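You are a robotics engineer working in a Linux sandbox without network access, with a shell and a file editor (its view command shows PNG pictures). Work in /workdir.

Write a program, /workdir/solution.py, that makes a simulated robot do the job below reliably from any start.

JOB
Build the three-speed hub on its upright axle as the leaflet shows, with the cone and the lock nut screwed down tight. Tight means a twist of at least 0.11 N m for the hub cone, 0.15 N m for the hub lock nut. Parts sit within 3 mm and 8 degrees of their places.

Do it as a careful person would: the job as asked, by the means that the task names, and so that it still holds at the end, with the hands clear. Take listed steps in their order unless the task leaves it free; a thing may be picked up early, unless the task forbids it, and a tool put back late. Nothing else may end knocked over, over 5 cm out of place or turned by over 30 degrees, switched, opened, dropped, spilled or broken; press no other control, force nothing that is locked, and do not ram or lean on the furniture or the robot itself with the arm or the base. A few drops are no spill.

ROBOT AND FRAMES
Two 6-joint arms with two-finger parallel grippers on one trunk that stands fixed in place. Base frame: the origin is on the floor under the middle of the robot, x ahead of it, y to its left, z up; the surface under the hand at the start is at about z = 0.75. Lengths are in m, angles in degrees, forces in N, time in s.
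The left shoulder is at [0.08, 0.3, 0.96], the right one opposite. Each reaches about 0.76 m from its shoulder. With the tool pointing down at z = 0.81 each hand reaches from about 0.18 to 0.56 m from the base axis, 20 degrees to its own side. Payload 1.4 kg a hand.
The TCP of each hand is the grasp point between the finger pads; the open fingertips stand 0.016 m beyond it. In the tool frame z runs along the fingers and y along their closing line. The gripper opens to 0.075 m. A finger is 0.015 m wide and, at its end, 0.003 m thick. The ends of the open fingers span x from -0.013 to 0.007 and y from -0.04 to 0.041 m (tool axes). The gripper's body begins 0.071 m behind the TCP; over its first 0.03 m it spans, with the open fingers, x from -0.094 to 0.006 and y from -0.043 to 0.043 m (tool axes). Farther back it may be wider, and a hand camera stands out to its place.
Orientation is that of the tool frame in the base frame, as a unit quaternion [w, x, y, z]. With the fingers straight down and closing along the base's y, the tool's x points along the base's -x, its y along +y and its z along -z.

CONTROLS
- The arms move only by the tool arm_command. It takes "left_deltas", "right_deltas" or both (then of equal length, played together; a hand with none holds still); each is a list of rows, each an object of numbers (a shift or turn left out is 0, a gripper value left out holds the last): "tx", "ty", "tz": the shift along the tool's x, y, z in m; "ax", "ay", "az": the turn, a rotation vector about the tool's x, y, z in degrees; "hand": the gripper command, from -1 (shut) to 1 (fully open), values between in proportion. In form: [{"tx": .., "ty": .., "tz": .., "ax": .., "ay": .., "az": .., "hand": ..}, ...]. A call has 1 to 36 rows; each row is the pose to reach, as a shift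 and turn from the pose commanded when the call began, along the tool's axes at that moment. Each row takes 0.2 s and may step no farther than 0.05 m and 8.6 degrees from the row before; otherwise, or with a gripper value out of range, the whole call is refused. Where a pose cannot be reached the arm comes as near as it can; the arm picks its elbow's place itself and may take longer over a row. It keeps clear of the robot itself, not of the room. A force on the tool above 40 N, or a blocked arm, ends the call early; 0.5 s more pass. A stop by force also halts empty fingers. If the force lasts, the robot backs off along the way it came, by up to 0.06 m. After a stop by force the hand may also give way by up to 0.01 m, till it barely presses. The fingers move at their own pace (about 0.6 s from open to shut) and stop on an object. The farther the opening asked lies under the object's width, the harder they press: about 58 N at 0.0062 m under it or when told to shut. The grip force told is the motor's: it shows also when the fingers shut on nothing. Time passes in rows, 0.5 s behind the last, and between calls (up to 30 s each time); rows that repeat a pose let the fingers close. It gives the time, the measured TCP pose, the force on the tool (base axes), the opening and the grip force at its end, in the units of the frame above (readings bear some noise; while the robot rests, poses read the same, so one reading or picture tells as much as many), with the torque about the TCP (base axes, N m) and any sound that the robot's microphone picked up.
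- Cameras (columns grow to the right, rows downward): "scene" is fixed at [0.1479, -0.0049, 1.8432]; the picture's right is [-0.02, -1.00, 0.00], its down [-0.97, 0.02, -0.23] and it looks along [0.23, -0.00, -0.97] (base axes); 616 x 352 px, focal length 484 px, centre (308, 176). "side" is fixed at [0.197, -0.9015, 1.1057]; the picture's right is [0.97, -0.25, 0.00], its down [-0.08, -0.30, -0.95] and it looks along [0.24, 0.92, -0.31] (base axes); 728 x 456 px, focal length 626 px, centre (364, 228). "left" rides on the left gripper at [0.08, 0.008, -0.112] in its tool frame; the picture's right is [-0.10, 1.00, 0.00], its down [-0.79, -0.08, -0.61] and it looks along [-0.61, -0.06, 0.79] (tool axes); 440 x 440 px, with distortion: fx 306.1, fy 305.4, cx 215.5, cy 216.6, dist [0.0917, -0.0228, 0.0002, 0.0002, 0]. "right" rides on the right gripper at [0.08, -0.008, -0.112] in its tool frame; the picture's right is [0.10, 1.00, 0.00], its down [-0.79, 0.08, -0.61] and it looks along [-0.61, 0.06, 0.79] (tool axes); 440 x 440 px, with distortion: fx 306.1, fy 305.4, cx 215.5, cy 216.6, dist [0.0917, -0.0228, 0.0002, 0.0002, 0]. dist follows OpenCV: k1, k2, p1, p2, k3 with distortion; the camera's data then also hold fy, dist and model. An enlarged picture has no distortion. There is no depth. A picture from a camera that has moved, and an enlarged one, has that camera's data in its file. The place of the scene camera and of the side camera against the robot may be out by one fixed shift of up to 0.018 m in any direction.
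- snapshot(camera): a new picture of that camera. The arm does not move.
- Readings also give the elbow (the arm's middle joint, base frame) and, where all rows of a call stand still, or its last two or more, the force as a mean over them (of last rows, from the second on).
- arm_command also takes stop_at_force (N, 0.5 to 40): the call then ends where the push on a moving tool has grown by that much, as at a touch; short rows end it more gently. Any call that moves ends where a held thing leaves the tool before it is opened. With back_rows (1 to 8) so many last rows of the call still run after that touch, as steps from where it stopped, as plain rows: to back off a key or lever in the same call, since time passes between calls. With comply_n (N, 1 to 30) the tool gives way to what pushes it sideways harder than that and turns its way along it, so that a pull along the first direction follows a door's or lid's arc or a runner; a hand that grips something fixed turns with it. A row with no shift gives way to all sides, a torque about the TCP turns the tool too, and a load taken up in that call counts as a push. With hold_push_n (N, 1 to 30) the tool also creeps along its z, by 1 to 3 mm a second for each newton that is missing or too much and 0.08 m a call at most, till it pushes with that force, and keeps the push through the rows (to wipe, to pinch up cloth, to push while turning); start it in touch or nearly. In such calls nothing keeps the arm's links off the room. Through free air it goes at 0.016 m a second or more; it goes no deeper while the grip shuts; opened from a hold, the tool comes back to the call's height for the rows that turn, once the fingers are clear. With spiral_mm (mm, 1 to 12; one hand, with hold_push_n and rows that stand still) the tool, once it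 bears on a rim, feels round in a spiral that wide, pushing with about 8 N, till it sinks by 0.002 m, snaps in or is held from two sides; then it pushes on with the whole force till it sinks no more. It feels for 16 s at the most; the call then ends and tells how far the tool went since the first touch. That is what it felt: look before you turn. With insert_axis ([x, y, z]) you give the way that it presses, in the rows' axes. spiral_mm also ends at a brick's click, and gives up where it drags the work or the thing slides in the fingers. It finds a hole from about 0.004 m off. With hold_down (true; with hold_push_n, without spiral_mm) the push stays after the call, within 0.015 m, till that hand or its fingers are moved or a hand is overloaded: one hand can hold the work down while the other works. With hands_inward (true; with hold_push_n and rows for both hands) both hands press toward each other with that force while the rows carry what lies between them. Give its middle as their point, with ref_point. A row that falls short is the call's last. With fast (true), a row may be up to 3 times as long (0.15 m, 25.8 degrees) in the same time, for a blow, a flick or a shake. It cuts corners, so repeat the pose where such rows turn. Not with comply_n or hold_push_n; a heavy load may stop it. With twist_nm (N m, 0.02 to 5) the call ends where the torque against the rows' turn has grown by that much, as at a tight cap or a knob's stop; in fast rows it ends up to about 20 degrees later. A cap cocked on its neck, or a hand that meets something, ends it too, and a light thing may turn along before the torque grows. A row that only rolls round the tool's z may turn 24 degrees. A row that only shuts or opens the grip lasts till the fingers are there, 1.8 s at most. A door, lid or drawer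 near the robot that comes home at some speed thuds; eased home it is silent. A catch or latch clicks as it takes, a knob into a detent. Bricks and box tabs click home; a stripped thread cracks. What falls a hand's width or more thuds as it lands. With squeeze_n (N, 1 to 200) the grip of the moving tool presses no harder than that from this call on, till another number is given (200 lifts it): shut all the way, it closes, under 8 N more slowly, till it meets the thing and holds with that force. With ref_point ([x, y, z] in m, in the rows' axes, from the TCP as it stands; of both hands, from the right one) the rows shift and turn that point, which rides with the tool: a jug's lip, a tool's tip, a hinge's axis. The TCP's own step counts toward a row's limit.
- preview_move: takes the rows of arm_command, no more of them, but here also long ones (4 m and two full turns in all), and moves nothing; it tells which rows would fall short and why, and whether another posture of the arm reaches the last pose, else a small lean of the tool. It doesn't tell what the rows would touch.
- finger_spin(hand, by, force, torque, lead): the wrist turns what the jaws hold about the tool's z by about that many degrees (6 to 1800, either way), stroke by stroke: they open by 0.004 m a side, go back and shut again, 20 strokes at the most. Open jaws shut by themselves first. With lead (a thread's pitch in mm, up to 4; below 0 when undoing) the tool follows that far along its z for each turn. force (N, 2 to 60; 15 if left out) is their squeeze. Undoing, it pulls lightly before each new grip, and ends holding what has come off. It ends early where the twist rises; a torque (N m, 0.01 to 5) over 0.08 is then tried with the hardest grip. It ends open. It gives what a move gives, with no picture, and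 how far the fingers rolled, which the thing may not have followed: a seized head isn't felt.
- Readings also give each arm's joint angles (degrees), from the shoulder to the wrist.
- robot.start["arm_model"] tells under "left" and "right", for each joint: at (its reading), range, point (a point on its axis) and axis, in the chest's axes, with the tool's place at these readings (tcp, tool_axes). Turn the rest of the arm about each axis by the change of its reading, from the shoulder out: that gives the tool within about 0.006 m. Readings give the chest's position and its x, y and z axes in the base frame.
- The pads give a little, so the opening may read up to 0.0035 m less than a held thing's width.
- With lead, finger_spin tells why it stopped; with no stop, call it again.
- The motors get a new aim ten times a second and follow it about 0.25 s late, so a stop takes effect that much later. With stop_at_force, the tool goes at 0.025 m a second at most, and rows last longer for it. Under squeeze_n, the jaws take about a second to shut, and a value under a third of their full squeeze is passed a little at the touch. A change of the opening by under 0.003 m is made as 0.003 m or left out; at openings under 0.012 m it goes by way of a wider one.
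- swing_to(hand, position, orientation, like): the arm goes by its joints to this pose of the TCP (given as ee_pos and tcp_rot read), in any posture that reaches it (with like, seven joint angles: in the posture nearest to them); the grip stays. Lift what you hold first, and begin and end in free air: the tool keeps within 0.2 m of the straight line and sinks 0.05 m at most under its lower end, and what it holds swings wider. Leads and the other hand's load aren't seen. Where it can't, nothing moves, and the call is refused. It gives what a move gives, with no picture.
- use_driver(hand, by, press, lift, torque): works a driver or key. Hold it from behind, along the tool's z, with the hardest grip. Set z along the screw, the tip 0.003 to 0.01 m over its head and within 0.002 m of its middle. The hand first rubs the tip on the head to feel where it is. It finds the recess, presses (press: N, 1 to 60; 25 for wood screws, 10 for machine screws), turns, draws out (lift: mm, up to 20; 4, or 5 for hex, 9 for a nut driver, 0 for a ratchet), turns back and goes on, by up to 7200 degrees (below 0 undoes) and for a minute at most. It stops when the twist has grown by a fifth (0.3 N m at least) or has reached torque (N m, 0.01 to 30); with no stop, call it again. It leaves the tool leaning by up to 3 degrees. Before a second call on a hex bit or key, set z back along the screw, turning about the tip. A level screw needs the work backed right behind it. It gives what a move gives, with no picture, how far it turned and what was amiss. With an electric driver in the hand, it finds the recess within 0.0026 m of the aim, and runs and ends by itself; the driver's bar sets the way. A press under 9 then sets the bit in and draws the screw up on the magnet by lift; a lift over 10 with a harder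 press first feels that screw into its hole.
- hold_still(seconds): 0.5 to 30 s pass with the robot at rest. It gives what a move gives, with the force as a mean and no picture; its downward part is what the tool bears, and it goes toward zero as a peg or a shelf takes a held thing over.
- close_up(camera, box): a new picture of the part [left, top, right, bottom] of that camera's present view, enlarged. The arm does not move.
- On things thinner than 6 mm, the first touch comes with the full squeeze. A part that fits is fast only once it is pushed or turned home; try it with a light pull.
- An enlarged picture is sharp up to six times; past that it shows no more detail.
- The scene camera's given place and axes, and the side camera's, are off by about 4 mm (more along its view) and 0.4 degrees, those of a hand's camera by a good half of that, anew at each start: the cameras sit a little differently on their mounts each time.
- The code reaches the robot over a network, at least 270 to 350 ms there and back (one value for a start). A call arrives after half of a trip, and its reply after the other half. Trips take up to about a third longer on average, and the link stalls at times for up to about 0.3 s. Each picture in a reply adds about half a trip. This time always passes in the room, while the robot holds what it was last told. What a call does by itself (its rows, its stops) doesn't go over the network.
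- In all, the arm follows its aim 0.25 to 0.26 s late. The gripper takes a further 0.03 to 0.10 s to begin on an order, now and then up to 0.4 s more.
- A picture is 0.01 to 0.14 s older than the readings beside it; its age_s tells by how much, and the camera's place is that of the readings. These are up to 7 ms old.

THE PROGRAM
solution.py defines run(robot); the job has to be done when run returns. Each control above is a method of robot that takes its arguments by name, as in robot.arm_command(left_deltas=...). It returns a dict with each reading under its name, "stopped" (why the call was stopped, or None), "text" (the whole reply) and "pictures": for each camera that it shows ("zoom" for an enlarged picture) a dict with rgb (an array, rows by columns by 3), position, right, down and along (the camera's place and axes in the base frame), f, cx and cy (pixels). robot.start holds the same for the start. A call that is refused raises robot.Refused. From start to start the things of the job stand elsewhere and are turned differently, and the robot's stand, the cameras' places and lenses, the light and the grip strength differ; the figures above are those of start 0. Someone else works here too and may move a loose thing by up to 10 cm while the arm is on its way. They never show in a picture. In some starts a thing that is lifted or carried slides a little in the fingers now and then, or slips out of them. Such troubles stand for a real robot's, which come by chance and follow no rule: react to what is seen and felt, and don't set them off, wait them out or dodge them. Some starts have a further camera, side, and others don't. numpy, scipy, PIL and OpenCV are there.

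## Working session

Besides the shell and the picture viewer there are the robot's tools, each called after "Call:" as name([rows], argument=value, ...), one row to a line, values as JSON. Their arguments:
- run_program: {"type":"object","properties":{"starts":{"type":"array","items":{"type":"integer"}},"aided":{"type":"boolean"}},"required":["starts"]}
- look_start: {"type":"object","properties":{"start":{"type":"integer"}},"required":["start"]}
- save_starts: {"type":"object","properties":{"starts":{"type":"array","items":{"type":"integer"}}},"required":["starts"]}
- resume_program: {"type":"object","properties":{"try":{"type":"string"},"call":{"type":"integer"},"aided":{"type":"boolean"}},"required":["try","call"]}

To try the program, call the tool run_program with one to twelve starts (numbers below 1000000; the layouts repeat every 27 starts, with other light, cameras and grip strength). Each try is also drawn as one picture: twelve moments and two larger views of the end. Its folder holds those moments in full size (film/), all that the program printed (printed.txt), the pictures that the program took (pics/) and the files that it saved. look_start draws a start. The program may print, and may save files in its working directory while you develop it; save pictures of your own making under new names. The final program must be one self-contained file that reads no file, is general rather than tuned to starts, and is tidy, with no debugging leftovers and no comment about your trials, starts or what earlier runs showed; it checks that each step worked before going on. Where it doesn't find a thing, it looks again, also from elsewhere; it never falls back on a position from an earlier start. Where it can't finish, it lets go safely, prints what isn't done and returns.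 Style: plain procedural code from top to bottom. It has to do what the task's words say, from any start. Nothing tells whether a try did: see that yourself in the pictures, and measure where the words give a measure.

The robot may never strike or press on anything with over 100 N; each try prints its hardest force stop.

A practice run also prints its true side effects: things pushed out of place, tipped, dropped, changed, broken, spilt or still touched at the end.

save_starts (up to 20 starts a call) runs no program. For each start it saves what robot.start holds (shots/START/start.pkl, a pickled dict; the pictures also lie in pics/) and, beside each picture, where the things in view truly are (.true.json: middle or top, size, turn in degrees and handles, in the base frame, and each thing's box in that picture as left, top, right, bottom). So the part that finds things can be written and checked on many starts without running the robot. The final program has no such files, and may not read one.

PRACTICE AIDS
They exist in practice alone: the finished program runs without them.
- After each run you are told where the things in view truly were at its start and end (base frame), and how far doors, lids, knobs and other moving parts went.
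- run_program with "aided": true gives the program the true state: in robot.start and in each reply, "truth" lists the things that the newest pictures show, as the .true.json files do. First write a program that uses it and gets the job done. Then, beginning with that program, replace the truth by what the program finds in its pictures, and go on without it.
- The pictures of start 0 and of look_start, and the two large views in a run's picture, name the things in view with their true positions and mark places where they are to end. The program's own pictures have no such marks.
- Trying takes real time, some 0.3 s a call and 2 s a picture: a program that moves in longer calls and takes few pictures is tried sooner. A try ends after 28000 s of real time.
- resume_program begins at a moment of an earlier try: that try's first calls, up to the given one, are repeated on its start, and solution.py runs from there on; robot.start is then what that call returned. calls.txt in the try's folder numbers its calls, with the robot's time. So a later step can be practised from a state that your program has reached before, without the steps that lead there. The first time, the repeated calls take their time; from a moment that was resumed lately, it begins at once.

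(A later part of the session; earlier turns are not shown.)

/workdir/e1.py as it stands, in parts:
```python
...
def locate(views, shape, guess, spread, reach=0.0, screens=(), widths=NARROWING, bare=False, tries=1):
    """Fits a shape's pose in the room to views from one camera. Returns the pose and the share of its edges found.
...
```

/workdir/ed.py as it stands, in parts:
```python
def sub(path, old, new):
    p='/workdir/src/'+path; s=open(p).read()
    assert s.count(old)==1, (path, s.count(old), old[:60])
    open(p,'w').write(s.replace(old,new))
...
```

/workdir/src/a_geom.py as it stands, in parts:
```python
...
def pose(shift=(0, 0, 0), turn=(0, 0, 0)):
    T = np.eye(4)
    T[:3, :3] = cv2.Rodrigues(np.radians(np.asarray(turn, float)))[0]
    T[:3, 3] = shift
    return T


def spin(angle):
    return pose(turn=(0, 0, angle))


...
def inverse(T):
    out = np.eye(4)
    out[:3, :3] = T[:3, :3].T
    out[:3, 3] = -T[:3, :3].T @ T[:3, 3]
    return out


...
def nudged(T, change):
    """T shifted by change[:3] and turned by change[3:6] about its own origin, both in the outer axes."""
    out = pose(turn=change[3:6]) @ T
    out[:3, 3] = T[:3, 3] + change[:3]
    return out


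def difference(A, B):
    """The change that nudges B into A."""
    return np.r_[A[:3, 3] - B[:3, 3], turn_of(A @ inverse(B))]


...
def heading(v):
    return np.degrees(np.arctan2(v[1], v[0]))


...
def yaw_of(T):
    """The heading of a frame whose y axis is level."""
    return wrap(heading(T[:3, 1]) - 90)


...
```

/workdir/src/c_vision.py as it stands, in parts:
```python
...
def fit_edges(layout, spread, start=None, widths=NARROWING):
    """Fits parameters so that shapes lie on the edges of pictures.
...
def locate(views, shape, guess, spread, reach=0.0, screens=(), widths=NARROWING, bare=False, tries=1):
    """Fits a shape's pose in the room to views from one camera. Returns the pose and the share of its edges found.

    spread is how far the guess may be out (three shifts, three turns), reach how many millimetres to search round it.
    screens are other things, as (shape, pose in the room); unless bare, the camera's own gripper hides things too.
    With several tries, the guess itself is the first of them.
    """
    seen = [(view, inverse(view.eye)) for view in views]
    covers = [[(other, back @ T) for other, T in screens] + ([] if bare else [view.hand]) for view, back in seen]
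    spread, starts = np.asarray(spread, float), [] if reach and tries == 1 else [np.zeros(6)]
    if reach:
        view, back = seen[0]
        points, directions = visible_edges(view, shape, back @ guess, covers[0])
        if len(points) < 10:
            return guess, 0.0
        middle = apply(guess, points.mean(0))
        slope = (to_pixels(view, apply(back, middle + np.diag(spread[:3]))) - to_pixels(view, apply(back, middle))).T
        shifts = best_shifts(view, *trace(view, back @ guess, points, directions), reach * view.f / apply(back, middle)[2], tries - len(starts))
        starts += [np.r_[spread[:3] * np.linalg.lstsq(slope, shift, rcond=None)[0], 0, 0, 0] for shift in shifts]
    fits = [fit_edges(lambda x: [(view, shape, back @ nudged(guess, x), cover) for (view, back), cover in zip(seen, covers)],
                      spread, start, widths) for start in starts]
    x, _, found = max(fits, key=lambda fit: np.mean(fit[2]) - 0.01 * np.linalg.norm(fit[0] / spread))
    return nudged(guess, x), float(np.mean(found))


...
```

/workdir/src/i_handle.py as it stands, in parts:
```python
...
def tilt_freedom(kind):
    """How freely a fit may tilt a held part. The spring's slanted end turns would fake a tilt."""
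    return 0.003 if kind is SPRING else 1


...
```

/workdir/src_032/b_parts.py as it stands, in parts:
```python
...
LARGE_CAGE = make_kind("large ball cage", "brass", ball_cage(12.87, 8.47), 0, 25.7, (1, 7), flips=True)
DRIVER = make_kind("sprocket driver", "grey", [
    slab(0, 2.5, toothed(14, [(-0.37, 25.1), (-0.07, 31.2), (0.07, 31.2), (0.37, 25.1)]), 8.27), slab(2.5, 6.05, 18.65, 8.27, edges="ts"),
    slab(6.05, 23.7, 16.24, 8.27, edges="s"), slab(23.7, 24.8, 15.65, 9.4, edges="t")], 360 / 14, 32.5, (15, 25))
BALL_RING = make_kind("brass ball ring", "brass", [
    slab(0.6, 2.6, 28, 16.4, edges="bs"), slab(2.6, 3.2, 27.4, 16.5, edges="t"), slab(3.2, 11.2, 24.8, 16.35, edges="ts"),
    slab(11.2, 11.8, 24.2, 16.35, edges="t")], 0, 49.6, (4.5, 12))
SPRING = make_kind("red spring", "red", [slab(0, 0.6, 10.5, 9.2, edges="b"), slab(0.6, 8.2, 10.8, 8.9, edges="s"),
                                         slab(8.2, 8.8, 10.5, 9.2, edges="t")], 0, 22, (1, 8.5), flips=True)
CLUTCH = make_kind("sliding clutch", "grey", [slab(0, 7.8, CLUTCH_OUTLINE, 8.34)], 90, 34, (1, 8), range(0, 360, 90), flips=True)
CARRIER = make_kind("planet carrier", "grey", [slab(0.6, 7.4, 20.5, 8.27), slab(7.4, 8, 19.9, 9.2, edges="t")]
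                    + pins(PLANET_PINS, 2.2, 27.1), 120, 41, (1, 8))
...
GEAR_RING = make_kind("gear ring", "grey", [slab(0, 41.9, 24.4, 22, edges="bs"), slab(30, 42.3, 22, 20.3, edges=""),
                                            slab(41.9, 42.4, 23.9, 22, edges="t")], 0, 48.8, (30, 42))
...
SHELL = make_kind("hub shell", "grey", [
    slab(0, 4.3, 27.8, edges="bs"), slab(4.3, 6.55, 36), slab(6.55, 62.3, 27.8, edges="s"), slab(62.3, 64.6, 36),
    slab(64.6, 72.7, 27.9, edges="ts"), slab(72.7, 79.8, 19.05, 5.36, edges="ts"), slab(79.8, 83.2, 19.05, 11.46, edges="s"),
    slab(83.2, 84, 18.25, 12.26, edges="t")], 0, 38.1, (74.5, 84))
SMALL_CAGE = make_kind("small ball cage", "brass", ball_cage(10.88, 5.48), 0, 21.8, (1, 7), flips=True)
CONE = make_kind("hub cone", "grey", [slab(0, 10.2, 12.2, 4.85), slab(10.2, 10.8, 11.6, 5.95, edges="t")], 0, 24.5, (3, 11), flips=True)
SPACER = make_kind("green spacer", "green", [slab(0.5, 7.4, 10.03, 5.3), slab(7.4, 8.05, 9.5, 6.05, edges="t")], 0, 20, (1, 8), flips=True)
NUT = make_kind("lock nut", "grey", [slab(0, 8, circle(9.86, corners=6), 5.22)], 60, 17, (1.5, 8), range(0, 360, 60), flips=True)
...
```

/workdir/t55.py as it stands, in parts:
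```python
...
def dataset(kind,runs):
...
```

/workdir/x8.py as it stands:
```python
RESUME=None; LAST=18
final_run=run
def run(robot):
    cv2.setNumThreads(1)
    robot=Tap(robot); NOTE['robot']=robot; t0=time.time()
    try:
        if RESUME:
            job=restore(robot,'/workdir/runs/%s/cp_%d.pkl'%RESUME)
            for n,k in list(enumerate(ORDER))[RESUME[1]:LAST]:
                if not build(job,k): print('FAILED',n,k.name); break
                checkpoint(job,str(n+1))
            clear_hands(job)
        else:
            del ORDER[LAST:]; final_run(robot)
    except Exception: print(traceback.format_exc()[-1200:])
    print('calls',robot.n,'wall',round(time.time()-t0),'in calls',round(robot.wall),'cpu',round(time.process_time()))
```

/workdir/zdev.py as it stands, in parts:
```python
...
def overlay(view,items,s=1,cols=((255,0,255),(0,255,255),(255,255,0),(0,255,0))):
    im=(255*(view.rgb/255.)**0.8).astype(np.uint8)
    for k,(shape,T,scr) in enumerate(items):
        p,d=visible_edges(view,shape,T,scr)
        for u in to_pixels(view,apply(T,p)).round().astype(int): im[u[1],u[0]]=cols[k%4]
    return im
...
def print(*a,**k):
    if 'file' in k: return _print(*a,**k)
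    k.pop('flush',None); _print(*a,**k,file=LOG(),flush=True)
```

```bash
cd /workdir; grep -E "measure|wiggle|lower" runs/033_start15/log.txt | cut -c1-200
cat > t62.py <<'E'
exec(open('t55.py').read().split("def test")[0])
ims=[]
for kind,r in ((LARGE_CAGE,18),(LARGE_CAGE,26),(SMALL_CAGE,23)):
    e=dataset(kind,[f'runs/032_start{r}'])[0]
    T1,f1=locate([e['looks'][0]],kind.shape,e['pose'],(15,15,1,.3,.3,.01),15,tries=3); T1=pose(T1[:3,3])
    T2,f2=locate([e['looks'][1]],kind.shape,T1,(3,3,1,.3,.3,.01),3,tries=3); T2=pose(T2[:3,3])
    g=inverse(e['looks'][1].tool)@T2; v=e['hands'][0]
    S,f=locate([v],kind.shape,v.tool@g,(2,2,2,4,4,.01),5,tries=4)
    ims.append(overlay(v,[(kind.shape,inverse(v.eye)@S,[v.hand]),(kind.shape,inverse(v.eye)@v.tool@g,[v.hand])]))
    y=spin(yaw_of(v.tool))[:3,:3]
    for dx in (-6,-3,0,3,6):
        print(dx,[ (round(f,2),(y.T@difference(S,v.tool@g)[:3]).round(1).tolist()) for dz in (-2,0,2) for S,f in [locate([v],kind.shape,pose(y@[dx,0,dz])@v.tool@g,(2,2,2,4,4,.01))]])
cv2.imwrite('m.png',np.hstack([cv2.resize(i,(440,440)) for i in ims])[...,::-1])
E
python3 t62.py
```

```text
995 1457 measure [-0. 0. 0. -0. 0. -0. 1.1 0.3 -0.2 -0.9 0.6 -0.6] [0.61 0.51 0.55 0.8]
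1000 1466 measure [-0. 0. 0. 0. 0. -0. 0.8 -0.3 0.6 -0.8 0.7 -0.1] [0.61 0.64 0.61 0.81]
1003 1470 measure [0.1 -0. -0. -0. -0. -0. 0.5 -0.5 0.1 -0.8 0.7 -0.2] [0.62 0.64 0.63 0.82]
1006 1475 lower 155.9 [-0.2 0.7 160.9 1.8] [0.6 -0. 158.7 2.1] [-0.3 -0.3 155.7 1.]
1009 1479 lower 129.67 [0.1 -0.2 145.7 0.] [1. 0. 135.8 1.4] [0.8 -0.2 129.4 0.5]
-6 [(0.27, [-2.2, -0.6, -3.6]), (0.37, [-0.1, -0.8, -0.2]), (0.37, [2.6, -1.2, 0.3])]
-3 [(0.18, [-5.1, -0.4, -2.0]), (0.47, [-1.9, -0.6, 1.0]), (0.42, [3.2, -1.2, 0.3])]
0 [(0.32, [4.1, -1.5, -2.1]), (0.36, [7.7, -1.1, -1.1]), (0.37, [3.3, -1.2, 0.4])]
3 [(0.61, [-0.2, -1.0, 0.2]), (0.44, [7.4, -1.3, -0.8]), (0.3, [3.4, 0.8, 1.5])]
6 [(0.36, [9.6, -0.7, -1.8]), (0.43, [8.0, -1.4, -0.9]), (0.35, [5.4, -3.3, 2.1])]
-6 [(0.25, [-3.1, 0.8, -3.2]), (0.36, [0.4, 1.9, -0.4]), (0.4, [1.3, 1.9, 0.1])]
-3 [(0.2, [-0.4, 1.1, -2.5]), (0.59, [-0.6, 1.8, 0.2]), (0.4, [6.1, 2.5, -0.9])]
0 [(0.3, [6.5, 2.6, -2.8]), (0.38, [4.6, 2.3, -0.7]), (0.39, [6.4, 2.1, -0.4])]
3 [(0.38, [1.3, 1.9, -0.7]), (0.42, [7.4, 2.5, -1.2]), (0.27, [-2.3, -0.2, 3.7])]
6 [(0.36, [11.3, 0.9, -2.6]), (0.37, [9.8, 2.0, -1.7]), (0.27, [0.1, 0.0, 3.8])]
-6 [(0.25, [-3.6, -0.6, -3.6]), (0.59, [-0.5, -0.9, -0.2]), (0.33, [-0.2, -0.9, 0.8])]
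-3 [(0.19, [-3.2, -1.0, -1.9]), (0.43, [-2.9, -1.3, 0.9]), (0.37, [3.8, -0.3, 0.1])]
0 [(0.61, [-0.7, -1.0, -0.2]), (0.32, [7.0, -0.7, -1.4]), (0.36, [-4.6, 0.5, 2.7])]
3 [(0.62, [-0.8, -0.9, -0.2]), (0.37, [6.7, -0.3, -0.9]), (0.35, [2.6, 1.9, 1.7])]
6 [(0.35, [11.9, -1.1, -2.8]), (0.4, [8.0, 0.7, -1.0]), (0.62, [0.8, 2.2, 2.9])]
```

View /workdir/m.png

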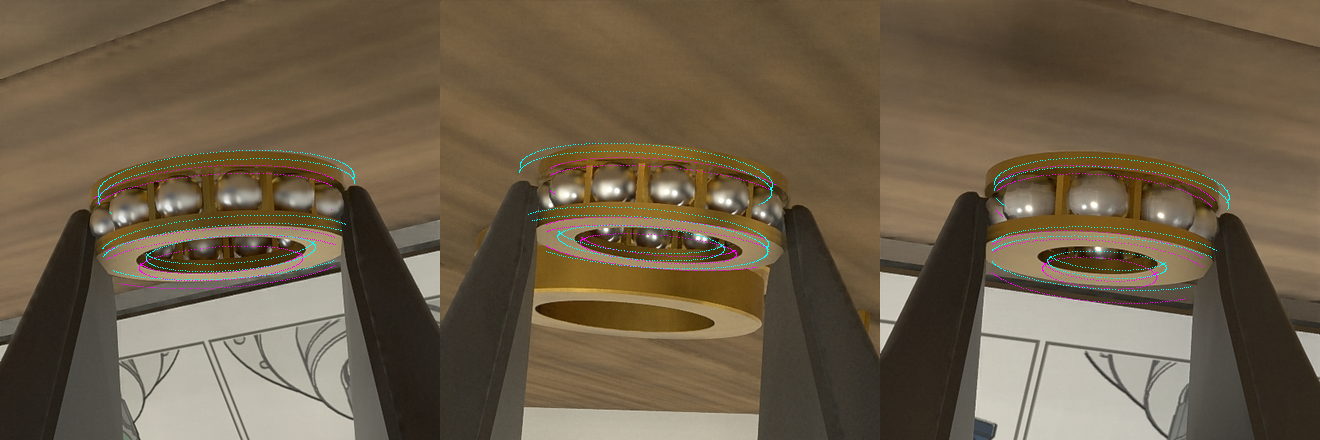

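```bash
cd /workdir; cat > e1.py <<'E'
from ed import *
sub('c_vision.py','''    fits = [fit_edges(lambda x: [(view, shape, back @ nudged(guess, x), cover) for (view, back), cover in zip(seen, covers)],
                      spread, start, widths) for start in starts]
''','''    plans = [(start, widths) for start in starts[:2]] + [(start, widths[1:]) for start in starts if tries > 1]
    fits = [fit_edges(lambda x: [(view, shape, back @ nudged(guess, x), cover) for (view, back), cover in zip(seen, covers)], spread, *plan)
            for plan in plans]
''')
sub('c_vision.py','''    With several tries, the guess itself is the first of them.''','''    With several tries, the guess itself is the first of them, and each is also fitted narrowly, which keeps it off nearby edges.''')
E
python3 e1.py; ./mk.sh zdev.py x8.py
cat > t61.py <<'E'
exec(open('t55.py').read().split("def test")[0])
for kind in [LARGE_CAGE,SMALL_CAGE,DRIVER,BALL_RING,SPRING,CLUTCH,CARRIER,GEAR_RING,SHELL,CONE,SPACER,NUT]:
  D=dataset(kind,sorted(glob.glob('runs/032_start*')+glob.glob('runs/030_start1[0-9]')*(kind in (LARGE_CAGE,SMALL_CAGE)))); res={1:[],4:[]}; bad=[]
  for e in D:
    tw=5 if kind.period else .01
    T1,f1=locate([e['looks'][0]],kind.shape,e['pose'],(15,15,1,.3,.3,tw),15,tries=3); T1=pose(T1[:3,3],(0,0,heading(T1[:,0])))
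    T2,f2=locate([e['looks'][1]],kind.shape,T1,(3,3,1,.3,.3,tw),3,tries=3); T2=pose(T2[:3,3],(0,0,heading(T2[:,0])))
    if f2<.45: continue
    for tries in res:
      g=inverse(e['looks'][1].tool)@T2; g[1,3]=0; o=[]
      for v in e['hands']:
        S,f=locate([v],kind.shape,v.tool@g,(2,2,2,*[4*tilt_freedom(kind)]*2,tw),5,tries=tries); o+=[f,np.linalg.norm(difference(S,v.tool@g)[:3])]; g=inverse(v.tool)@S
      res[tries].append(o)
    if max(o[1],o[3])>2.5: bad.append((e['d'][5:],np.round(o,2).tolist()))
  print(kind.name,len(res[1]),*[f'| {t}: min {np.min(r,0)[[0,2]]} mean {np.mean(r,0)} big {(np.array(r)[:,[1,3]]>2.5).sum()}' for t,r in res.items()],bad,flush=True)
E
python3 t61.py
```

```text
large ball cage 20 | 1: min [0.27 0.33] mean [0.49 2.94 0.5  1.94] big 16 | 4: min [0.54 0.57] mean [0.59 0.46 0.59 0.29] big 0 []
small ball cage 16 | 1: min [0.3  0.58] mean [0.58 0.58 0.6  0.43] big 1 | 4: min [0.55 0.58] mean [0.6  0.52 0.6  0.32] big 0 []
sprocket driver 12 | 1: min [0.56 0.57] mean [0.6  0.32 0.6  0.58] big 1 | 4: min [0.56 0.57] mean [0.6  0.32 0.6  0.57] big 1 [('032_start0', [0.56, 0.14, 0.6, 3.52])]
brass ball ring 11 | 1: min [0.51 0.44] mean [0.56 1.26 0.54 1.37] big 1 | 4: min [0.51 0.44] mean [0.58 1.13 0.55 1.19] big 1 [('032_start25', [0.64, 0.67, 0.62, 4.11])]
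red spring 12 | 1: min [0.53 0.47] mean [0.67 1.57 0.57 1.31] big 3 | 4: min [0.54 0.55] mean [0.67 1.3  0.59 1.24] big 2 [('032_start22', [0.58, 0.05, 0.58, 4.5]), ('032_start26', [0.67, 3.28, 0.56, 1.6])]
sliding clutch 10 | 1: min [0.7  0.75] mean [0.78 0.23 0.8  0.35] big 0 | 4: min [0.71 0.75] mean [0.78 0.23 0.8  0.36] big 0 []
planet carrier 12 | 1: min [0.57 0.56] mean [0.67 0.32 0.64 0.21] big 0 | 4: min [0.57 0.56] mean [0.67 0.32 0.64 0.24] big 0 []
gear ring 12 | 1: min [0.68 0.67] mean [0.74 0.48 0.72 0.22] big 0 | 4: min [0.69 0.69] mean [0.75 0.47 0.73 0.16] big 0 []
hub shell 12 | 1: min [0.67 0.63] mean [0.74 2.08 0.71 0.11] big 3 | 4: min [0.68 0.63] mean [0.74 2.08 0.71 0.11] big 3 [('032_start14', [0.74, 4.35, 0.75, 0.1]), ('032_start18', [0.72, 3.96, 0.68, 0.15]), ('032_start26', [0.8, 3.15, 0.74, 0.07])]
hub cone 11 | 1: min [0.56 0.49] mean [0.61 2.78 0.59 0.3 ] big 7 | 4: min [0.56 0.57] mean [0.61 2.76 0.6  0.31] big 7 [('032_start13', [0.63, 3.7, 0.57, 0.37]), ('032_start16', [0.59, 3.03, 0.61, 0.12]), ('032_start18', [0.61, 2.56, 0.63, 0.36]), ('032_start23', [0.57, 2.78, 0.58, 0.77]), ('032_start24', [0.62, 3.28, 0.59, 0.17]), ('032_start25', [0.6, 3.31, 0.62, 0.32]), ('032_start26', [0.62, 3.26, 0.59, 0.26])]
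green spacer 10 | 1: min [0.78 0.76] mean [0.84 0.27 0.8  0.17] big 0 | 4: min [0.79 0.76] mean [0.84 0.28 0.81 0.16] big 0 []
lock nut 10 | 1: min [0.83 0.58] mean [0.88 0.31 0.84 0.23] big 0 | 4: min [0.83 0.8 ] mean [0.89 0.31 0.87 0.21] big 0 []
```

Call:
run_program(starts=[55,56,57,58,59,60,61,62,63,64,73,75])

```text
start 55: the program ran to its end; ended at 2256 s after 1444 calls; force stops 0; side effects: none; picture: runs/034_start55/film.png
truly, at the start (base frame, m): large hub ball cage middle [0.229, 0.26, 0.753], turned -20.0 degrees; sprocket driver middle [0.463, 0.133, 0.762], turned 166.0 degrees; brass ball ring middle [0.33, 0.386, 0.756], turned 57.0 degrees; red clutch spring middle [0.591, 0.263, 0.754], turned 163.0 degrees; sliding clutch middle [0.502, -0.035, 0.754], turned -65.0 degrees; planet carrier middle [0.396, 0.297, 0.764], turned 58.0 degrees; toothed gear ring middle [0.294, 0.108, 0.771], turned -141.0 degrees; pawl plate middle [0.519, -0.356, 0.759], turned 11.0 degrees; hub shell middle [0.334, -0.277, 0.792], turned 92.0 degrees; small hub ball cage middle [0.451, -0.165, 0.753], turned -147.0 degrees; green axle spacer middle [0.327, -0.382, 0.754], turned -96.0 degrees; planet gear middle [0.301, -0.204, 0.756], turned 33.0 degrees; planet gear middle [0.507, 0.334, 0.756], turned 39.0 degrees; blue pawl middle [0.515, -0.265, 0.755], turned 7.0 degrees; hub cone middle [0.372, -0.21, 0.755], turned 89.0 degrees; hub lock nut middle [0.528, -0.096, 0.754], turned -87.0 degrees
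truly, at the end (base frame, m): large hub ball cage middle [0.445, -0.005, 0.782], turned 62.0 degrees; sprocket driver middle [0.445, -0.005, 0.793], turned 172.0 degrees; brass ball ring middle [0.445, -0.005, 0.795], turned -11.0 degrees; red clutch spring middle [0.445, -0.005, 0.81], turned 146.0 degrees; sliding clutch middle [0.445, -0.005, 0.819], turned 172.0 degrees; planet carrier middle [0.445, -0.005, 0.836], turned 35.0 degrees; toothed gear ring middle [0.445, -0.005, 0.822], turned 177.0 degrees; pawl plate middle [0.444, -0.005, 0.851], turned 155.0 degrees; hub shell middle [0.445, -0.005, 0.835], turned 110.0 degrees; small hub ball cage middle [0.445, -0.005, 0.876], turned -147.0 degrees; green axle spacer middle [0.445, -0.005, 0.895], turned -29.0 degrees; planet gear middle [0.459, -0.004, 0.837], turned -81.0 degrees; blue pawl middle [0.428, -0.004, 0.855], turned 153.0 degrees; hub cone middle [0.445, -0.005, 0.886], turned 91.0 degrees; hub lock nut middle [0.445, -0.005, 0.903], turned -87.0 degrees

start 56: the program ran to its end; ended at 2507 s after 1615 calls; force stops 0; side effects: none; picture: runs/034_start56/film.png
truly, at the start (base frame, m): large hub ball cage middle [0.449, 0.323, 0.753], turned 81.0 degrees; sprocket driver middle [0.466, 0.151, 0.762], turned 60.0 degrees; brass ball ring middle [0.311, 0.34, 0.756], turned -134.0 degrees; red clutch spring middle [0.26, 0.01, 0.754], turned -167.0 degrees; sliding clutch middle [0.495, 0.445, 0.754], turned 40.0 degrees; planet carrier middle [0.201, 0.113, 0.764], turned -23.0 degrees; toothed gear ring middle [0.379, 0.134, 0.771], turned 19.0 degrees; pawl plate middle [0.538, -0.295, 0.759], turned 126.0 degrees; hub shell middle [0.229, -0.261,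 0.792], turned 158.0 degrees; small hub ball cage middle [0.276, -0.132, 0.753], turned 40.0 degrees; green axle spacer middle [0.327, 0.045, 0.754], turned 78.0 degrees; planet gear middle [0.346, 0.21, 0.756], turned -87.0 degrees; planet gear middle [0.378, 0.357, 0.756], turned -24.0 degrees; planet gear middle [0.446, 0.368, 0.756], turned -172.0 degrees; blue pawl middle [0.318, -0.267, 0.755], turned 140.0 degrees; hub cone middle [0.482, -0.068, 0.755], turned -46.0 degrees
truly, at the end (base frame, m): sprocket driver middle [0.395, 0.045, 0.793], turned 77.0 degrees; brass ball ring middle [0.395, 0.045, 0.795], turned 160.0 degrees; planet carrier middle [0.395, 0.045, 0.836], turned 95.0 degrees; toothed gear ring middle [0.395, 0.046, 0.822], turned 34.0 degrees; pawl plate middle [0.394, 0.045, 0.851], turned -24.0 degrees; hub shell middle [0.395, 0.045, 0.835], turned 88.0 degrees; small hub ball cage middle [0.395, 0.045, 0.876], turned 103.0 degrees; green axle spacer middle [0.395, 0.045, 0.895], turned 111.0 degrees; blue pawl middle [0.378, 0.047, 0.855], turned 155.0 degrees; blue pawl middle [0.41, 0.044, 0.855], turned -22.0 degrees; hub cone middle [0.395, 0.045, 0.886], turned -56.0 degrees; hub lock nut middle [0.395, 0.045, 0.903], turned -26.0 degrees; hub leaflet middle [0.677, 0.061, 0.883], turned -80.0 degrees

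start 57: the program ran to its end; ended at 2212 s after 1425 calls; force stops 0; side effects: none; picture: runs/034_start57/film.png
truly, at the start (base frame, m): large hub ball cage middle [0.273, 0.064, 0.753], turned -124.0 degrees; sprocket driver middle [0.434, 0.222, 0.762], turned 80.0 degrees; brass ball ring middle [0.243, 0.17, 0.756], turned 8.0 degrees; red clutch spring middle [0.217, -0.157, 0.754], turned -70.0 degrees; sliding clutch middle [0.469, 0.143, 0.754], turned -139.0 degrees; planet carrier middle [0.342, 0.139, 0.764], turned 25.0 degrees; toothed gear ring middle [0.404, -0.136, 0.771], turned 154.0 degrees; pawl plate middle [0.391, -0.458, 0.759], turned -138.0 degrees; hub shell middle [0.579, -0.448, 0.792], turned 82.0 degrees; small hub ball cage middle [0.398, -0.28, 0.753], turned -48.0 degrees; green axle spacer middle [0.431, -0.206, 0.754], turned 147.0 degrees; planet gear middle [0.529, 0.313, 0.756], turned 124.0 degrees; planet gear middle [0.457, -0.003, 0.756], turned 13.0 degrees; planet gear middle [0.309, -0.127, 0.756], turned 168.0 degrees; blue pawl middle [0.464, -0.09, 0.755], turned 19.0 degrees; blue pawl middle [0.524, -0.2, 0.755], turned 0.0 degrees
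truly, at the end (base frame, m): large hub ball cage middle [0.395, -0.055, 0.782], turned 173.0 degrees; sprocket driver middle [0.395, -0.055, 0.793], turned 77.0 degrees; brass ball ring middle [0.395, -0.055, 0.795], turned 81.0 degrees; red clutch spring middle [0.395, -0.055, 0.81], turned -8.0 degrees; sliding clutch middle [0.395, -0.055, 0.819], turned 158.0 degrees; planet carrier middle [0.395, -0.055, 0.836], turned 38.0 degrees; toothed gear ring middle [0.395, -0.055, 0.822], turned 140.0 degrees; pawl plate middle [0.395, -0.055, 0.851], turned 157.0 degrees; hub shell middle [0.395, -0.055, 0.835], turned 109.0 degrees; small hub ball cage middle [0.395, -0.055, 0.876], turned -43.0 degrees; green axle spacer middle [0.395, -0.054, 0.895], turned 145.0 degrees; planet gear middle [0.386, -0.044, 0.837], turned 75.0 degrees; planet gear middle [0.409, -0.052, 0.837], turned -125.0 degrees; planet gear middle [0.39, -0.068, 0.837], turned 168.0 degrees; blue pawl middle [0.378, -0.053, 0.855], turned 156.0 degrees; blue pawl middle [0.411, -0.056, 0.855], turned -24.0 degrees

start 58: the program ran to its end; ended at 2519 s after 1499 calls; force stops 0; side effects: none; picture: runs/034_start58/film.png
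truly, at the start (base frame, m): large hub ball cage middle [0.521, -0.019, 0.753], turned -146.0 degrees; sprocket driver middle [0.281, 0.369, 0.762], turned 65.0 degrees; brass ball ring middle [0.4, 0.411, 0.756], turned -141.0 degrees; red clutch spring middle [0.483, 0.205, 0.754], turned -54.0 degrees; sliding clutch middle [0.53, 0.081, 0.754], turned 172.0 degrees; planet carrier middle [0.514, 0.31, 0.764], turned 1.0 degrees; toothed gear ring middle [0.45, -0.027, 0.771], turned -49.0 degrees; pawl plate middle [0.562, 0.217, 0.759], turned 24.0 degrees; hub shell middle [0.371, -0.248, 0.792], turned -91.0 degrees; small hub ball cage middle [0.384, 0.039, 0.753], turned 85.0 degrees; green axle spacer middle [0.305, 0.021, 0.754], turned -109.0 degrees; planet gear middle [0.391, -0.098, 0.756], turned -163.0 degrees; blue pawl middle [0.365, 0.172, 0.755], turned -48.0 degrees; blue pawl middle [0.341, 0.206, 0.755], turned -46.0 degrees; hub cone middle [0.34, -0.09, 0.755], turned -76.0 degrees; hub lock nut middle [0.314, 0.083, 0.754], turned 165.0 degrees
truly, at the end (base frame, m): large hub ball cage middle [0.445, 0.095, 0.782], turned 173.0 degrees; sprocket driver middle [0.445, 0.095, 0.793], turned -14.0 degrees; brass ball ring middle [0.445, 0.095, 0.795], turned -170.0 degrees; red clutch spring middle [0.445, 0.095, 0.81], turned -50.0 degrees; sliding clutch middle [0.445, 0.095, 0.819], turned 147.0 degrees; planet carrier middle [0.445, 0.095, 0.836], turned 83.0 degrees; toothed gear ring middle [0.445, 0.095, 0.822], turned -17.0 degrees; pawl plate middle [0.444, 0.095, 0.851], turned -157.0 degrees; hub shell middle [0.445, 0.095, 0.835], turned -76.0 degrees; small hub ball cage middle [0.445, 0.095, 0.876], turned 83.0 degrees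; green axle spacer middle [0.445, 0.094, 0.895], turned -53.0 degrees; planet gear middle [0.453, 0.107, 0.837], turned -139.0 degrees; planet gear middle [0.45, 0.082, 0.837], turned -85.0 degrees; planet gear middle [0.431, 0.096, 0.837], turned 61.0 degrees; blue pawl middle [0.432, 0.084, 0.855], turned -159.0 degrees; blue pawl middle [0.456, 0.106, 0.855], turned 26.0 degrees

start 59: the program ran to its end; ended at 2660 s after 1590 calls; force stops 0; side effects: none; picture: runs/034_start59/film.png
truly, at the start (base frame, m): large hub ball cage middle [0.405, 0.231, 0.753], turned -96.0 degrees; sprocket driver middle [0.502, 0.363, 0.762], turned 25.0 degrees; brass ball ring middle [0.482, 0.191, 0.756], turned 41.0 degrees; red clutch spring middle [0.592, 0.257, 0.754], turned 117.0 degrees; sliding clutch middle [0.575, 0.034, 0.754], turned -119.0 degrees; planet carrier middle [0.523, -0.051, 0.764], turned -104.0 degrees; toothed gear ring middle [0.324, -0.133, 0.771], turned 124.0 degrees; pawl plate middle [0.345, 0.074, 0.759], turned -72.0 degrees; hub shell middle [0.52, -0.176, 0.792], turned 174.0 degrees; small hub ball cage middle [0.363, -0.059, 0.753], turned 41.0 degrees; green axle spacer middle [0.596, -0.04, 0.754], turned 46.0 degrees; planet gear middle [0.623, 0.068, 0.756], turned -171.0 degrees; planet gear middle [0.661, 0.023, 0.756], turned 0.0 degrees; planet gear middle [0.57, 0.144, 0.756], turned 85.0 degrees; blue pawl middle [0.41, 0.144, 0.755], turned -39.0 degrees; blue pawl middle [0.387, 0.009, 0.755], turned -158.0 degrees
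truly, at the end (base frame, m): large hub ball cage middle [0.495, 0.095, 0.782], turned -93.0 degrees; sprocket driver middle [0.495, 0.095, 0.793], turned -4.0 degrees; brass ball ring middle [0.495, 0.095, 0.795], turned 37.0 degrees; red clutch spring middle [0.495, 0.095, 0.81], turned 98.0 degrees; sliding clutch middle [0.495, 0.095, 0.819], turned -34.0 degrees; planet carrier middle [0.495, 0.095, 0.836], turned -95.0 degrees; toothed gear ring middle [0.494, 0.095, 0.822], turned 167.0 degrees; pawl plate middle [0.495, 0.095, 0.851], turned 25.0 degrees; hub shell middle [0.495, 0.095, 0.835], turned -171.0 degrees; small hub ball cage middle [0.495, 0.095, 0.876], turned 80.0 degrees; green axle spacer middle [0.495, 0.095, 0.895], turned 48.0 degrees; planet gear middle [0.486, 0.084, 0.837], turned -71.0 degrees; planet gear middle [0.509, 0.094, 0.837], turned 125.0 degrees; planet gear middle [0.489, 0.109, 0.837], turned 49.0 degrees; blue pawl middle [0.483, 0.084, 0.855], turned -156.0 degrees; blue pawl middle [0.506, 0.106, 0.855], turned 32.0 degrees

start 60: the program ran to its end; ended at 2513 s after 1588 calls; force stops 0; side effects: none; picture: runs/034_start60/film.png
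truly, at the start (base frame, m): large hub ball cage middle [0.432, 0.305, 0.753], turned -77.0 degrees; sprocket driver middle [0.313, 0.014, 0.762], turned 10.0 degrees; brass ball ring middle [0.366, 0.253, 0.756], turned 87.0 degrees; red clutch spring middle [0.284, 0.392, 0.754], turned 100.0 degrees; sliding clutch middle [0.286, 0.185, 0.754], turned 147.0 degrees; planet carrier middle [0.32, 0.108, 0.764], turned 111.0 degrees; toothed gear ring middle [0.411, -0.172, 0.771], turned -1.0 degrees; pawl plate middle [0.402, -0.332, 0.759], turned 14.0 degrees; hub shell middle [0.519, -0.002, 0.792], turned -135.0 degrees; small hub ball cage middle [0.348, -0.259, 0.753], turned 180.0 degrees; green axle spacer middle [0.567, -0.221, 0.754], turned -161.0 degrees; planet gear middle [0.403, -0.067, 0.756], turned -25.0 degrees; planet gear middle [0.443, 0.14, 0.756], turned 110.0 degrees; blue pawl middle [0.408, -0.117, 0.755], turned -121.0 degrees; blue pawl middle [0.486, -0.425, 0.755], turned 84.0 degrees; hub cone middle [0.512, -0.229, 0.755], turned -158.0 degrees
truly, at the end (base frame, m): large hub ball cage middle [0.445, -0.005, 0.782], turned -93.0 degrees; sprocket driver middle [0.445, -0.005, 0.793], turned 46.0 degrees; brass ball ring middle [0.445, -0.005, 0.795], turned 82.0 degrees; red clutch spring middle [0.445, -0.006, 0.81], turned 25.0 degrees; sliding clutch middle [0.445, -0.005, 0.819], turned -75.0 degrees; planet carrier middle [0.445, -0.005, 0.836], turned -169.0 degrees; toothed gear ring middle [0.444, -0.005, 0.822], turned -4.0 degrees; pawl plate middle [0.445, -0.005, 0.851], turned -169.0 degrees; hub shell middle [0.445, -0.005, 0.835], turned 178.0 degrees; small hub ball cage middle [0.445, -0.005, 0.876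], turned -178.0 degrees; green axle spacer middle [0.445, -0.005, 0.895], turned -154.0 degrees; planet gear middle [0.455, 0.005, 0.837], turned 162.0 degrees; planet gear middle [0.431, -0.001, 0.837], turned -73.0 degrees; planet gear middle [0.448, -0.019, 0.837], turned 167.0 degrees; blue pawl middle [0.459, 0.003, 0.855], turned 11.0 degrees; blue pawl middle [0.431, -0.013, 0.855], turned -167.0 degrees

start 61: the program ran to its end; ended at 2098 s after 1358 calls; force stops 0; side effects: none; picture: runs/034_start61/film.png
truly, at the start (base frame, m): large hub ball cage middle [0.317, 0.298, 0.753], turned -156.0 degrees; sprocket driver middle [0.458, 0.384, 0.762], turned -66.0 degrees; brass ball ring middle [0.567, 0.473, 0.756], turned -64.0 degrees; red clutch spring middle [0.322, -0.029, 0.754], turned 101.0 degrees; sliding clutch middle [0.264, 0.24, 0.754], turned 172.0 degrees; planet carrier middle [0.58, -0.114, 0.764], turned -118.0 degrees; toothed gear ring middle [0.296, 0.158, 0.771], turned 171.0 degrees; pawl plate middle [0.454, -0.21, 0.759], turned -100.0 degrees; hub shell middle [0.544, -0.288, 0.792], turned -13.0 degrees; small hub ball cage middle [0.48, -0.143, 0.753], turned -62.0 degrees; green axle spacer middle [0.359, -0.072, 0.754], turned 95.0 degrees; planet gear middle [0.378, 0.172, 0.756], turned 145.0 degrees; planet gear middle [0.495, 0.281, 0.756], turned 62.0 degrees; planet gear middle [0.478, 0.018, 0.756], turned 112.0 degrees; blue pawl middle [0.388, 0.012, 0.755], turned -121.0 degrees; blue pawl middle [0.508, 0.008, 0.755], turned -170.0 degrees
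truly, at the end (base frame, m): large hub ball cage middle [0.445, 0.095, 0.782], turned -122.0 degrees; sprocket driver middle [0.445, 0.095, 0.793], turned -86.0 degrees; brass ball ring middle [0.445, 0.095, 0.795], turned -92.0 degrees; red clutch spring middle [0.445, 0.095, 0.81], turned 142.0 degrees; sliding clutch middle [0.445, 0.095, 0.819], turned -68.0 degrees; planet carrier middle [0.445, 0.095, 0.836], turned -38.0 degrees; toothed gear ring middle [0.445, 0.095, 0.822], turned -138.0 degrees; pawl plate middle [0.445, 0.095, 0.851], turned -159.0 degrees; hub shell middle [0.445, 0.095, 0.835], turned 12.0 degrees; small hub ball cage middle [0.445, 0.095, 0.876], turned -44.0 degrees; green axle spacer middle [0.445, 0.095, 0.895], turned 136.0 degrees; planet gear middle [0.43, 0.096, 0.837], turned 157.0 degrees; planet gear middle [0.453, 0.106, 0.837], turned -63.0 degrees; planet gear middle [0.45, 0.082, 0.837], turned 136.0 degrees; blue pawl middle [0.432, 0.084, 0.855], turned -157.0 degrees; blue pawl middle [0.457, 0.105, 0.855], turned 21.0 degrees

start 62: the program ran to its end; ended at 658 s after 408 calls; force stops 0; side effects: none; picture: runs/034_start62/film.png
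truly, at the start (base frame, m): large hub ball cage middle [0.398, 0.29, 0.753], turned 15.0 degrees; sprocket driver middle [0.295, 0.244, 0.762], turned 154.0 degrees; brass ball ring middle [0.269, 0.117, 0.756], turned 135.0 degrees; red clutch spring middle [0.514, 0.246, 0.754], turned 58.0 degrees; sliding clutch middle [0.385, -0.106, 0.754], turned -173.0 degrees; planet carrier middle [0.419, 0.024, 0.764], turned -100.0 degrees; toothed gear ring middle [0.292, -0.303, 0.771], turned 115.0 degrees; pawl plate middle [0.448, -0.423, 0.759], turned 180.0 degrees; hub shell middle [0.282, -0.455, 0.792], turned 66.0 degrees; small hub ball cage middle [0.406, -0.478, 0.753], turned -14.0 degrees; green axle spacer middle [0.574, -0.02, 0.754], turned -73.0 degrees; planet gear middle [0.579, 0.075, 0.756], turned 115.0 degrees; planet gear middle [0.542, 0.045, 0.756], turned -105.0 degrees; planet gear middle [0.486, 0.135, 0.756], turned 86.0 degrees; blue pawl middle [0.493, -0.27, 0.755], turned -2.0 degrees; hub cone middle [0.389, -0.243, 0.755], turned 53.0 degrees
truly, at the end (base frame, m): large hub ball cage middle [0.445, -0.055, 0.782], turned -8.0 degrees; sprocket driver middle [0.295, 0.244, 0.762], turned 154.0 degrees; brass ball ring middle [0.269, 0.117, 0.756], turned 135.0 degrees; red clutch spring middle [0.514, 0.246, 0.754], turned 58.0 degrees; sliding clutch middle [0.385, -0.106, 0.754], turned -173.0 degrees; planet carrier middle [0.419, 0.024, 0.764], turned -100.0 degrees; toothed gear ring middle [0.292, -0.303, 0.771], turned 115.0 degrees; pawl plate middle [0.448, -0.423, 0.759], turned 180.0 degrees; hub shell middle [0.282, -0.455, 0.792], turned 66.0 degrees; small hub ball cage middle [0.406, -0.478, 0.753], turned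 -14.0 degrees; green axle spacer middle [0.574, -0.02, 0.754], turned -73.0 degrees; planet gear middle [0.579, 0.075, 0.756], turned 115.0 degrees; planet gear middle [0.542, 0.045, 0.756], turned -105.0 degrees; planet gear middle [0.486, 0.135, 0.756], turned 86.0 degrees; blue pawl middle [0.554, 0.171, 0.755], turned -49.0 degrees; blue pawl middle [0.493, -0.27, 0.755], turned -2.0 degrees

start 63: the program ran to its end; ended at 2262 s after 1338 calls; force stops 0; side effects: none; picture: runs/034_start63/film.png
truly, at the start (base frame, m): large hub ball cage middle [0.533, 0.025, 0.753], turned 101.0 degrees; sprocket driver middle [0.51, 0.401, 0.762], turned -131.0 degrees; brass ball ring middle [0.383, 0.272, 0.756], turned -62.0 degrees; red clutch spring middle [0.398, -0.043, 0.754], turned 31.0 degrees; sliding clutch middle [0.485, 0.09, 0.754], turned -29.0 degrees; planet carrier middle [0.306, 0.14, 0.764], turned -91.0 degrees; toothed gear ring middle [0.32, -0.048, 0.771], turned 115.0 degrees; pawl plate middle [0.511, -0.134, 0.759], turned -27.0 degrees; hub shell middle [0.576, -0.421, 0.792], turned 62.0 degrees; small hub ball cage middle [0.344, -0.263, 0.753], turned 4.0 degrees; green axle spacer middle [0.366, -0.331, 0.754], turned -35.0 degrees; planet gear middle [0.603, 0.222, 0.756], turned 173.0 degrees; planet gear middle [0.541, 0.204, 0.756], turned 42.0 degrees; blue pawl middle [0.423, -0.271, 0.755], turned -125.0 degrees; blue pawl middle [0.466, -0.078, 0.755], turned -94.0 degrees; hub cone middle [0.376, -0.142, 0.755], turned -69.0 degrees
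truly, at the end (base frame, m): large hub ball cage middle [0.445, -0.005, 0.782], turned 127.0 degrees; sprocket driver middle [0.445, -0.005, 0.793], turned -164.0 degrees; brass ball ring middle [0.446, -0.005, 0.795], turned -72.0 degrees; red clutch spring middle [0.445, -0.005, 0.81], turned 40.0 degrees; sliding clutch middle [0.445, -0.005, 0.819], turned -49.0 degrees; planet carrier middle [0.445, -0.005, 0.836], turned -48.0 degrees; toothed gear ring middle [0.445, -0.005, 0.822], turned 78.0 degrees; pawl plate middle [0.445, -0.005, 0.851], turned -168.0 degrees; hub shell middle [0.446, -0.005, 0.835], turned 97.0 degrees; small hub ball cage middle [0.445, -0.005, 0.876], turned -20.0 degrees; green axle spacer middle [0.445, -0.005, 0.895], turned -10.0 degrees; planet gear middle [0.431, 0.0, 0.837], turned -45.0 degrees; planet gear middle [0.456, 0.005, 0.837], turned 36.0 degrees; planet gear middle [0.448, -0.019, 0.837], turned 151.0 degrees; blue pawl middle [0.459, 0.004, 0.855], turned 15.0 degrees; blue pawl middle [0.432, -0.013, 0.855], turned -168.0 degrees

start 64: the program ran to its end; ended at 2648 s after 1643 calls; force stops 0; side effects: none; picture: runs/034_start64/film.png
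truly, at the start (base frame, m): large hub ball cage middle [0.371, -0.053, 0.753], turned -68.0 degrees; sprocket driver middle [0.428, 0.392, 0.762], turned -82.0 degrees; brass ball ring middle [0.414, 0.264, 0.756], turned 134.0 degrees; red clutch spring middle [0.387, 0.127, 0.754], turned 57.0 degrees; sliding clutch middle [0.335, 0.336, 0.754], turned 147.0 degrees; planet carrier middle [0.265, 0.177, 0.764], turned -46.0 degrees; toothed gear ring middle [0.3, -0.011, 0.771], turned -78.0 degrees; pawl plate middle [0.546, -0.047, 0.759], turned -135.0 degrees; hub shell middle [0.371, -0.374, 0.792], turned 172.0 degrees; small hub ball cage middle [0.44, 0.061, 0.753], turned 2.0 degrees; green axle spacer middle [0.393, -0.16, 0.754], turned 78.0 degrees; planet gear middle [0.536, 0.057, 0.756], turned 104.0 degrees; planet gear middle [0.446, 0.102, 0.756], turned 29.0 degrees; planet gear middle [0.245, 0.059, 0.756], turned 138.0 degrees; blue pawl middle [0.276, -0.19, 0.755], turned -5.0 degrees; blue pawl middle [0.365, -0.221, 0.755], turned 89.0 degrees
truly, at the end (base frame, m): large hub ball cage middle [0.445, -0.005, 0.782], turned -89.0 degrees; sprocket driver middle [0.445, -0.005, 0.793], turned -115.0 degrees; brass ball ring middle [0.445, -0.005, 0.795], turned 127.0 degrees; red clutch spring middle [0.445, -0.005, 0.81], turned 77.0 degrees; sliding clutch middle [0.445, -0.005, 0.819], turned 109.0 degrees; planet carrier middle [0.445, -0.005, 0.836], turned 10.0 degrees; toothed gear ring middle [0.445, -0.005, 0.822], turned -37.0 degrees; pawl plate middle [0.445, -0.005, 0.851], turned 11.0 degrees; hub shell middle [0.444, -0.005, 0.835], turned -150.0 degrees; small hub ball cage middle [0.445, -0.005, 0.876], turned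 71.0 degrees; green axle spacer middle [0.445, -0.005, 0.895], turned 74.0 degrees; planet gear middle [0.458, -0.01, 0.837], turned -78.0 degrees; planet gear middle [0.442, 0.009, 0.837], turned -22.0 degrees; planet gear middle [0.434, -0.014, 0.837], turned 86.0 degrees; blue pawl middle [0.431, -0.014, 0.855], turned -170.0 degrees; blue pawl middle [0.459, 0.003, 0.855], turned 13.0 degrees

start 73: the program ran to its end; ended at 2079 s after 1285 calls; force stops 0; side effects: none; picture: runs/034_start73/film.png
truly, at the start (base frame, m): large hub ball cage middle [0.279, 0.044, 0.753], turned -15.0 degrees; sprocket driver middle [0.446, 0.224, 0.762], turned -44.0 degrees; brass ball ring middle [0.464, 0.388, 0.756], turned -19.0 degrees; red clutch spring middle [0.622, -0.049, 0.754], turned 4.0 degrees; sliding clutch middle [0.589, 0.123, 0.754], turned 92.0 degrees; planet carrier middle [0.63, 0.042, 0.764], turned 8.0 degrees; toothed gear ring middle [0.406, -0.135, 0.771], turned -180.0 degrees; pawl plate middle [0.492, -0.179, 0.759], turned 71.0 degrees; hub shell middle [0.505, -0.091, 0.793], turned -36.0 degrees; small hub ball cage middle [0.412, -0.288, 0.753], turned 151.0 degrees; green axle spacer middle [0.626, -0.215, 0.754], turned 152.0 degrees; planet gear middle [0.356, -0.175, 0.756], turned 151.0 degrees; planet gear middle [0.355, -0.062, 0.756], turned -125.0 degrees; planet gear middle [0.557, 0.052, 0.756], turned 135.0 degrees; blue pawl middle [0.367, -0.01, 0.755], turned -82.0 degrees; blue pawl middle [0.315, -0.333, 0.755], turned 70.0 degrees
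truly, at the end (base frame, m): sprocket driver middle [0.495, -0.005, 0.793], turned -60.0 degrees; brass ball ring middle [0.494, -0.005, 0.795], turned -60.0 degrees; red clutch spring middle [0.495, -0.005, 0.81], turned -19.0 degrees; sliding clutch middle [0.495, -0.005, 0.819], turned 100.0 degrees; planet carrier middle [0.495, -0.005, 0.836], turned -42.0 degrees; toothed gear ring middle [0.495, -0.005, 0.822], turned -179.0 degrees; pawl plate middle [0.495, -0.005, 0.851], turned -161.0 degrees; hub shell middle [0.495, -0.005, 0.835], turned -42.0 degrees; small hub ball cage middle [0.495, -0.005, 0.876], turned 176.0 degrees; green axle spacer middle [0.495, -0.005, 0.895], turned 166.0 degrees; planet gear middle [0.481, -0.002, 0.837], turned 108.0 degrees; planet gear middle [0.505, 0.006, 0.837], turned 150.0 degrees; planet gear middle [0.499, -0.019, 0.837], turned -90.0 degrees; blue pawl middle [0.508, 0.005, 0.855], turned 23.0 degrees; blue pawl middle [0.482, -0.015, 0.855], turned -164.0 degrees; hub cone middle [0.495, -0.005, 0.886], turned -2.0 degrees

start 75: the program ran to its end; ended at 2281 s after 1414 calls; force stops 0; side effects: none; picture: runs/034_start75/film.png
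truly, at the start (base frame, m): large hub ball cage middle [0.372, 0.281, 0.753], turned -174.0 degrees; sprocket driver middle [0.455, -0.041, 0.762], turned -85.0 degrees; brass ball ring middle [0.483, 0.526, 0.756], turned -15.0 degrees; red clutch spring middle [0.514, 0.109, 0.754], turned 60.0 degrees; sliding clutch middle [0.505, 0.406, 0.754], turned -121.0 degrees; planet carrier middle [0.445, 0.171, 0.764], turned -3.0 degrees; toothed gear ring middle [0.257, -0.173, 0.771], turned -115.0 degrees; pawl plate middle [0.367, 0.21, 0.759], turned 175.0 degrees; hub shell middle [0.552, -0.169, 0.792], turned 6.0 degrees; small hub ball cage middle [0.365, -0.158, 0.753], turned -39.0 degrees; green axle spacer middle [0.446, -0.173, 0.754], turned -59.0 degrees; planet gear middle [0.403, 0.459, 0.756], turned 4.0 degrees; planet gear middle [0.541, 0.454, 0.756], turned 106.0 degrees; planet gear middle [0.458, 0.271, 0.756], turned 68.0 degrees; blue pawl middle [0.555, 0.142, 0.755], turned 101.0 degrees; blue pawl middle [0.41, 0.266, 0.755], turned -9.0 degrees
truly, at the end (base frame, m): large hub ball cage middle [0.445, 0.095, 0.782], turned 175.0 degrees; sprocket driver middle [0.445, 0.095, 0.793], turned -95.0 degrees; brass ball ring middle [0.444, 0.095, 0.795], turned -83.0 degrees; red clutch spring middle [0.445, 0.095, 0.81], turned 134.0 degrees; sliding clutch middle [0.445, 0.095, 0.819], turned -116.0 degrees; planet carrier middle [0.445, 0.095, 0.836], turned 140.0 degrees; toothed gear ring middle [0.445, 0.096, 0.822], turned -157.0 degrees; pawl plate middle [0.444, 0.095, 0.851], turned 20.0 degrees; hub shell middle [0.445, 0.095, 0.835], turned 23.0 degrees; small hub ball cage middle [0.445, 0.095, 0.876], turned 12.0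 degrees; green axle spacer middle [0.446, 0.095, 0.895], turned -53.0 degrees; planet gear middle [0.436, 0.084, 0.837], turned 35.0 degrees; planet gear middle [0.439, 0.108, 0.837], turned 14.0 degrees; planet gear middle [0.459, 0.093, 0.837], turned -101.0 degrees; blue pawl middle [0.457, 0.105, 0.855], turned 18.0 degrees; blue pawl middle [0.432, 0.084, 0.855], turned -162.0 degrees
```

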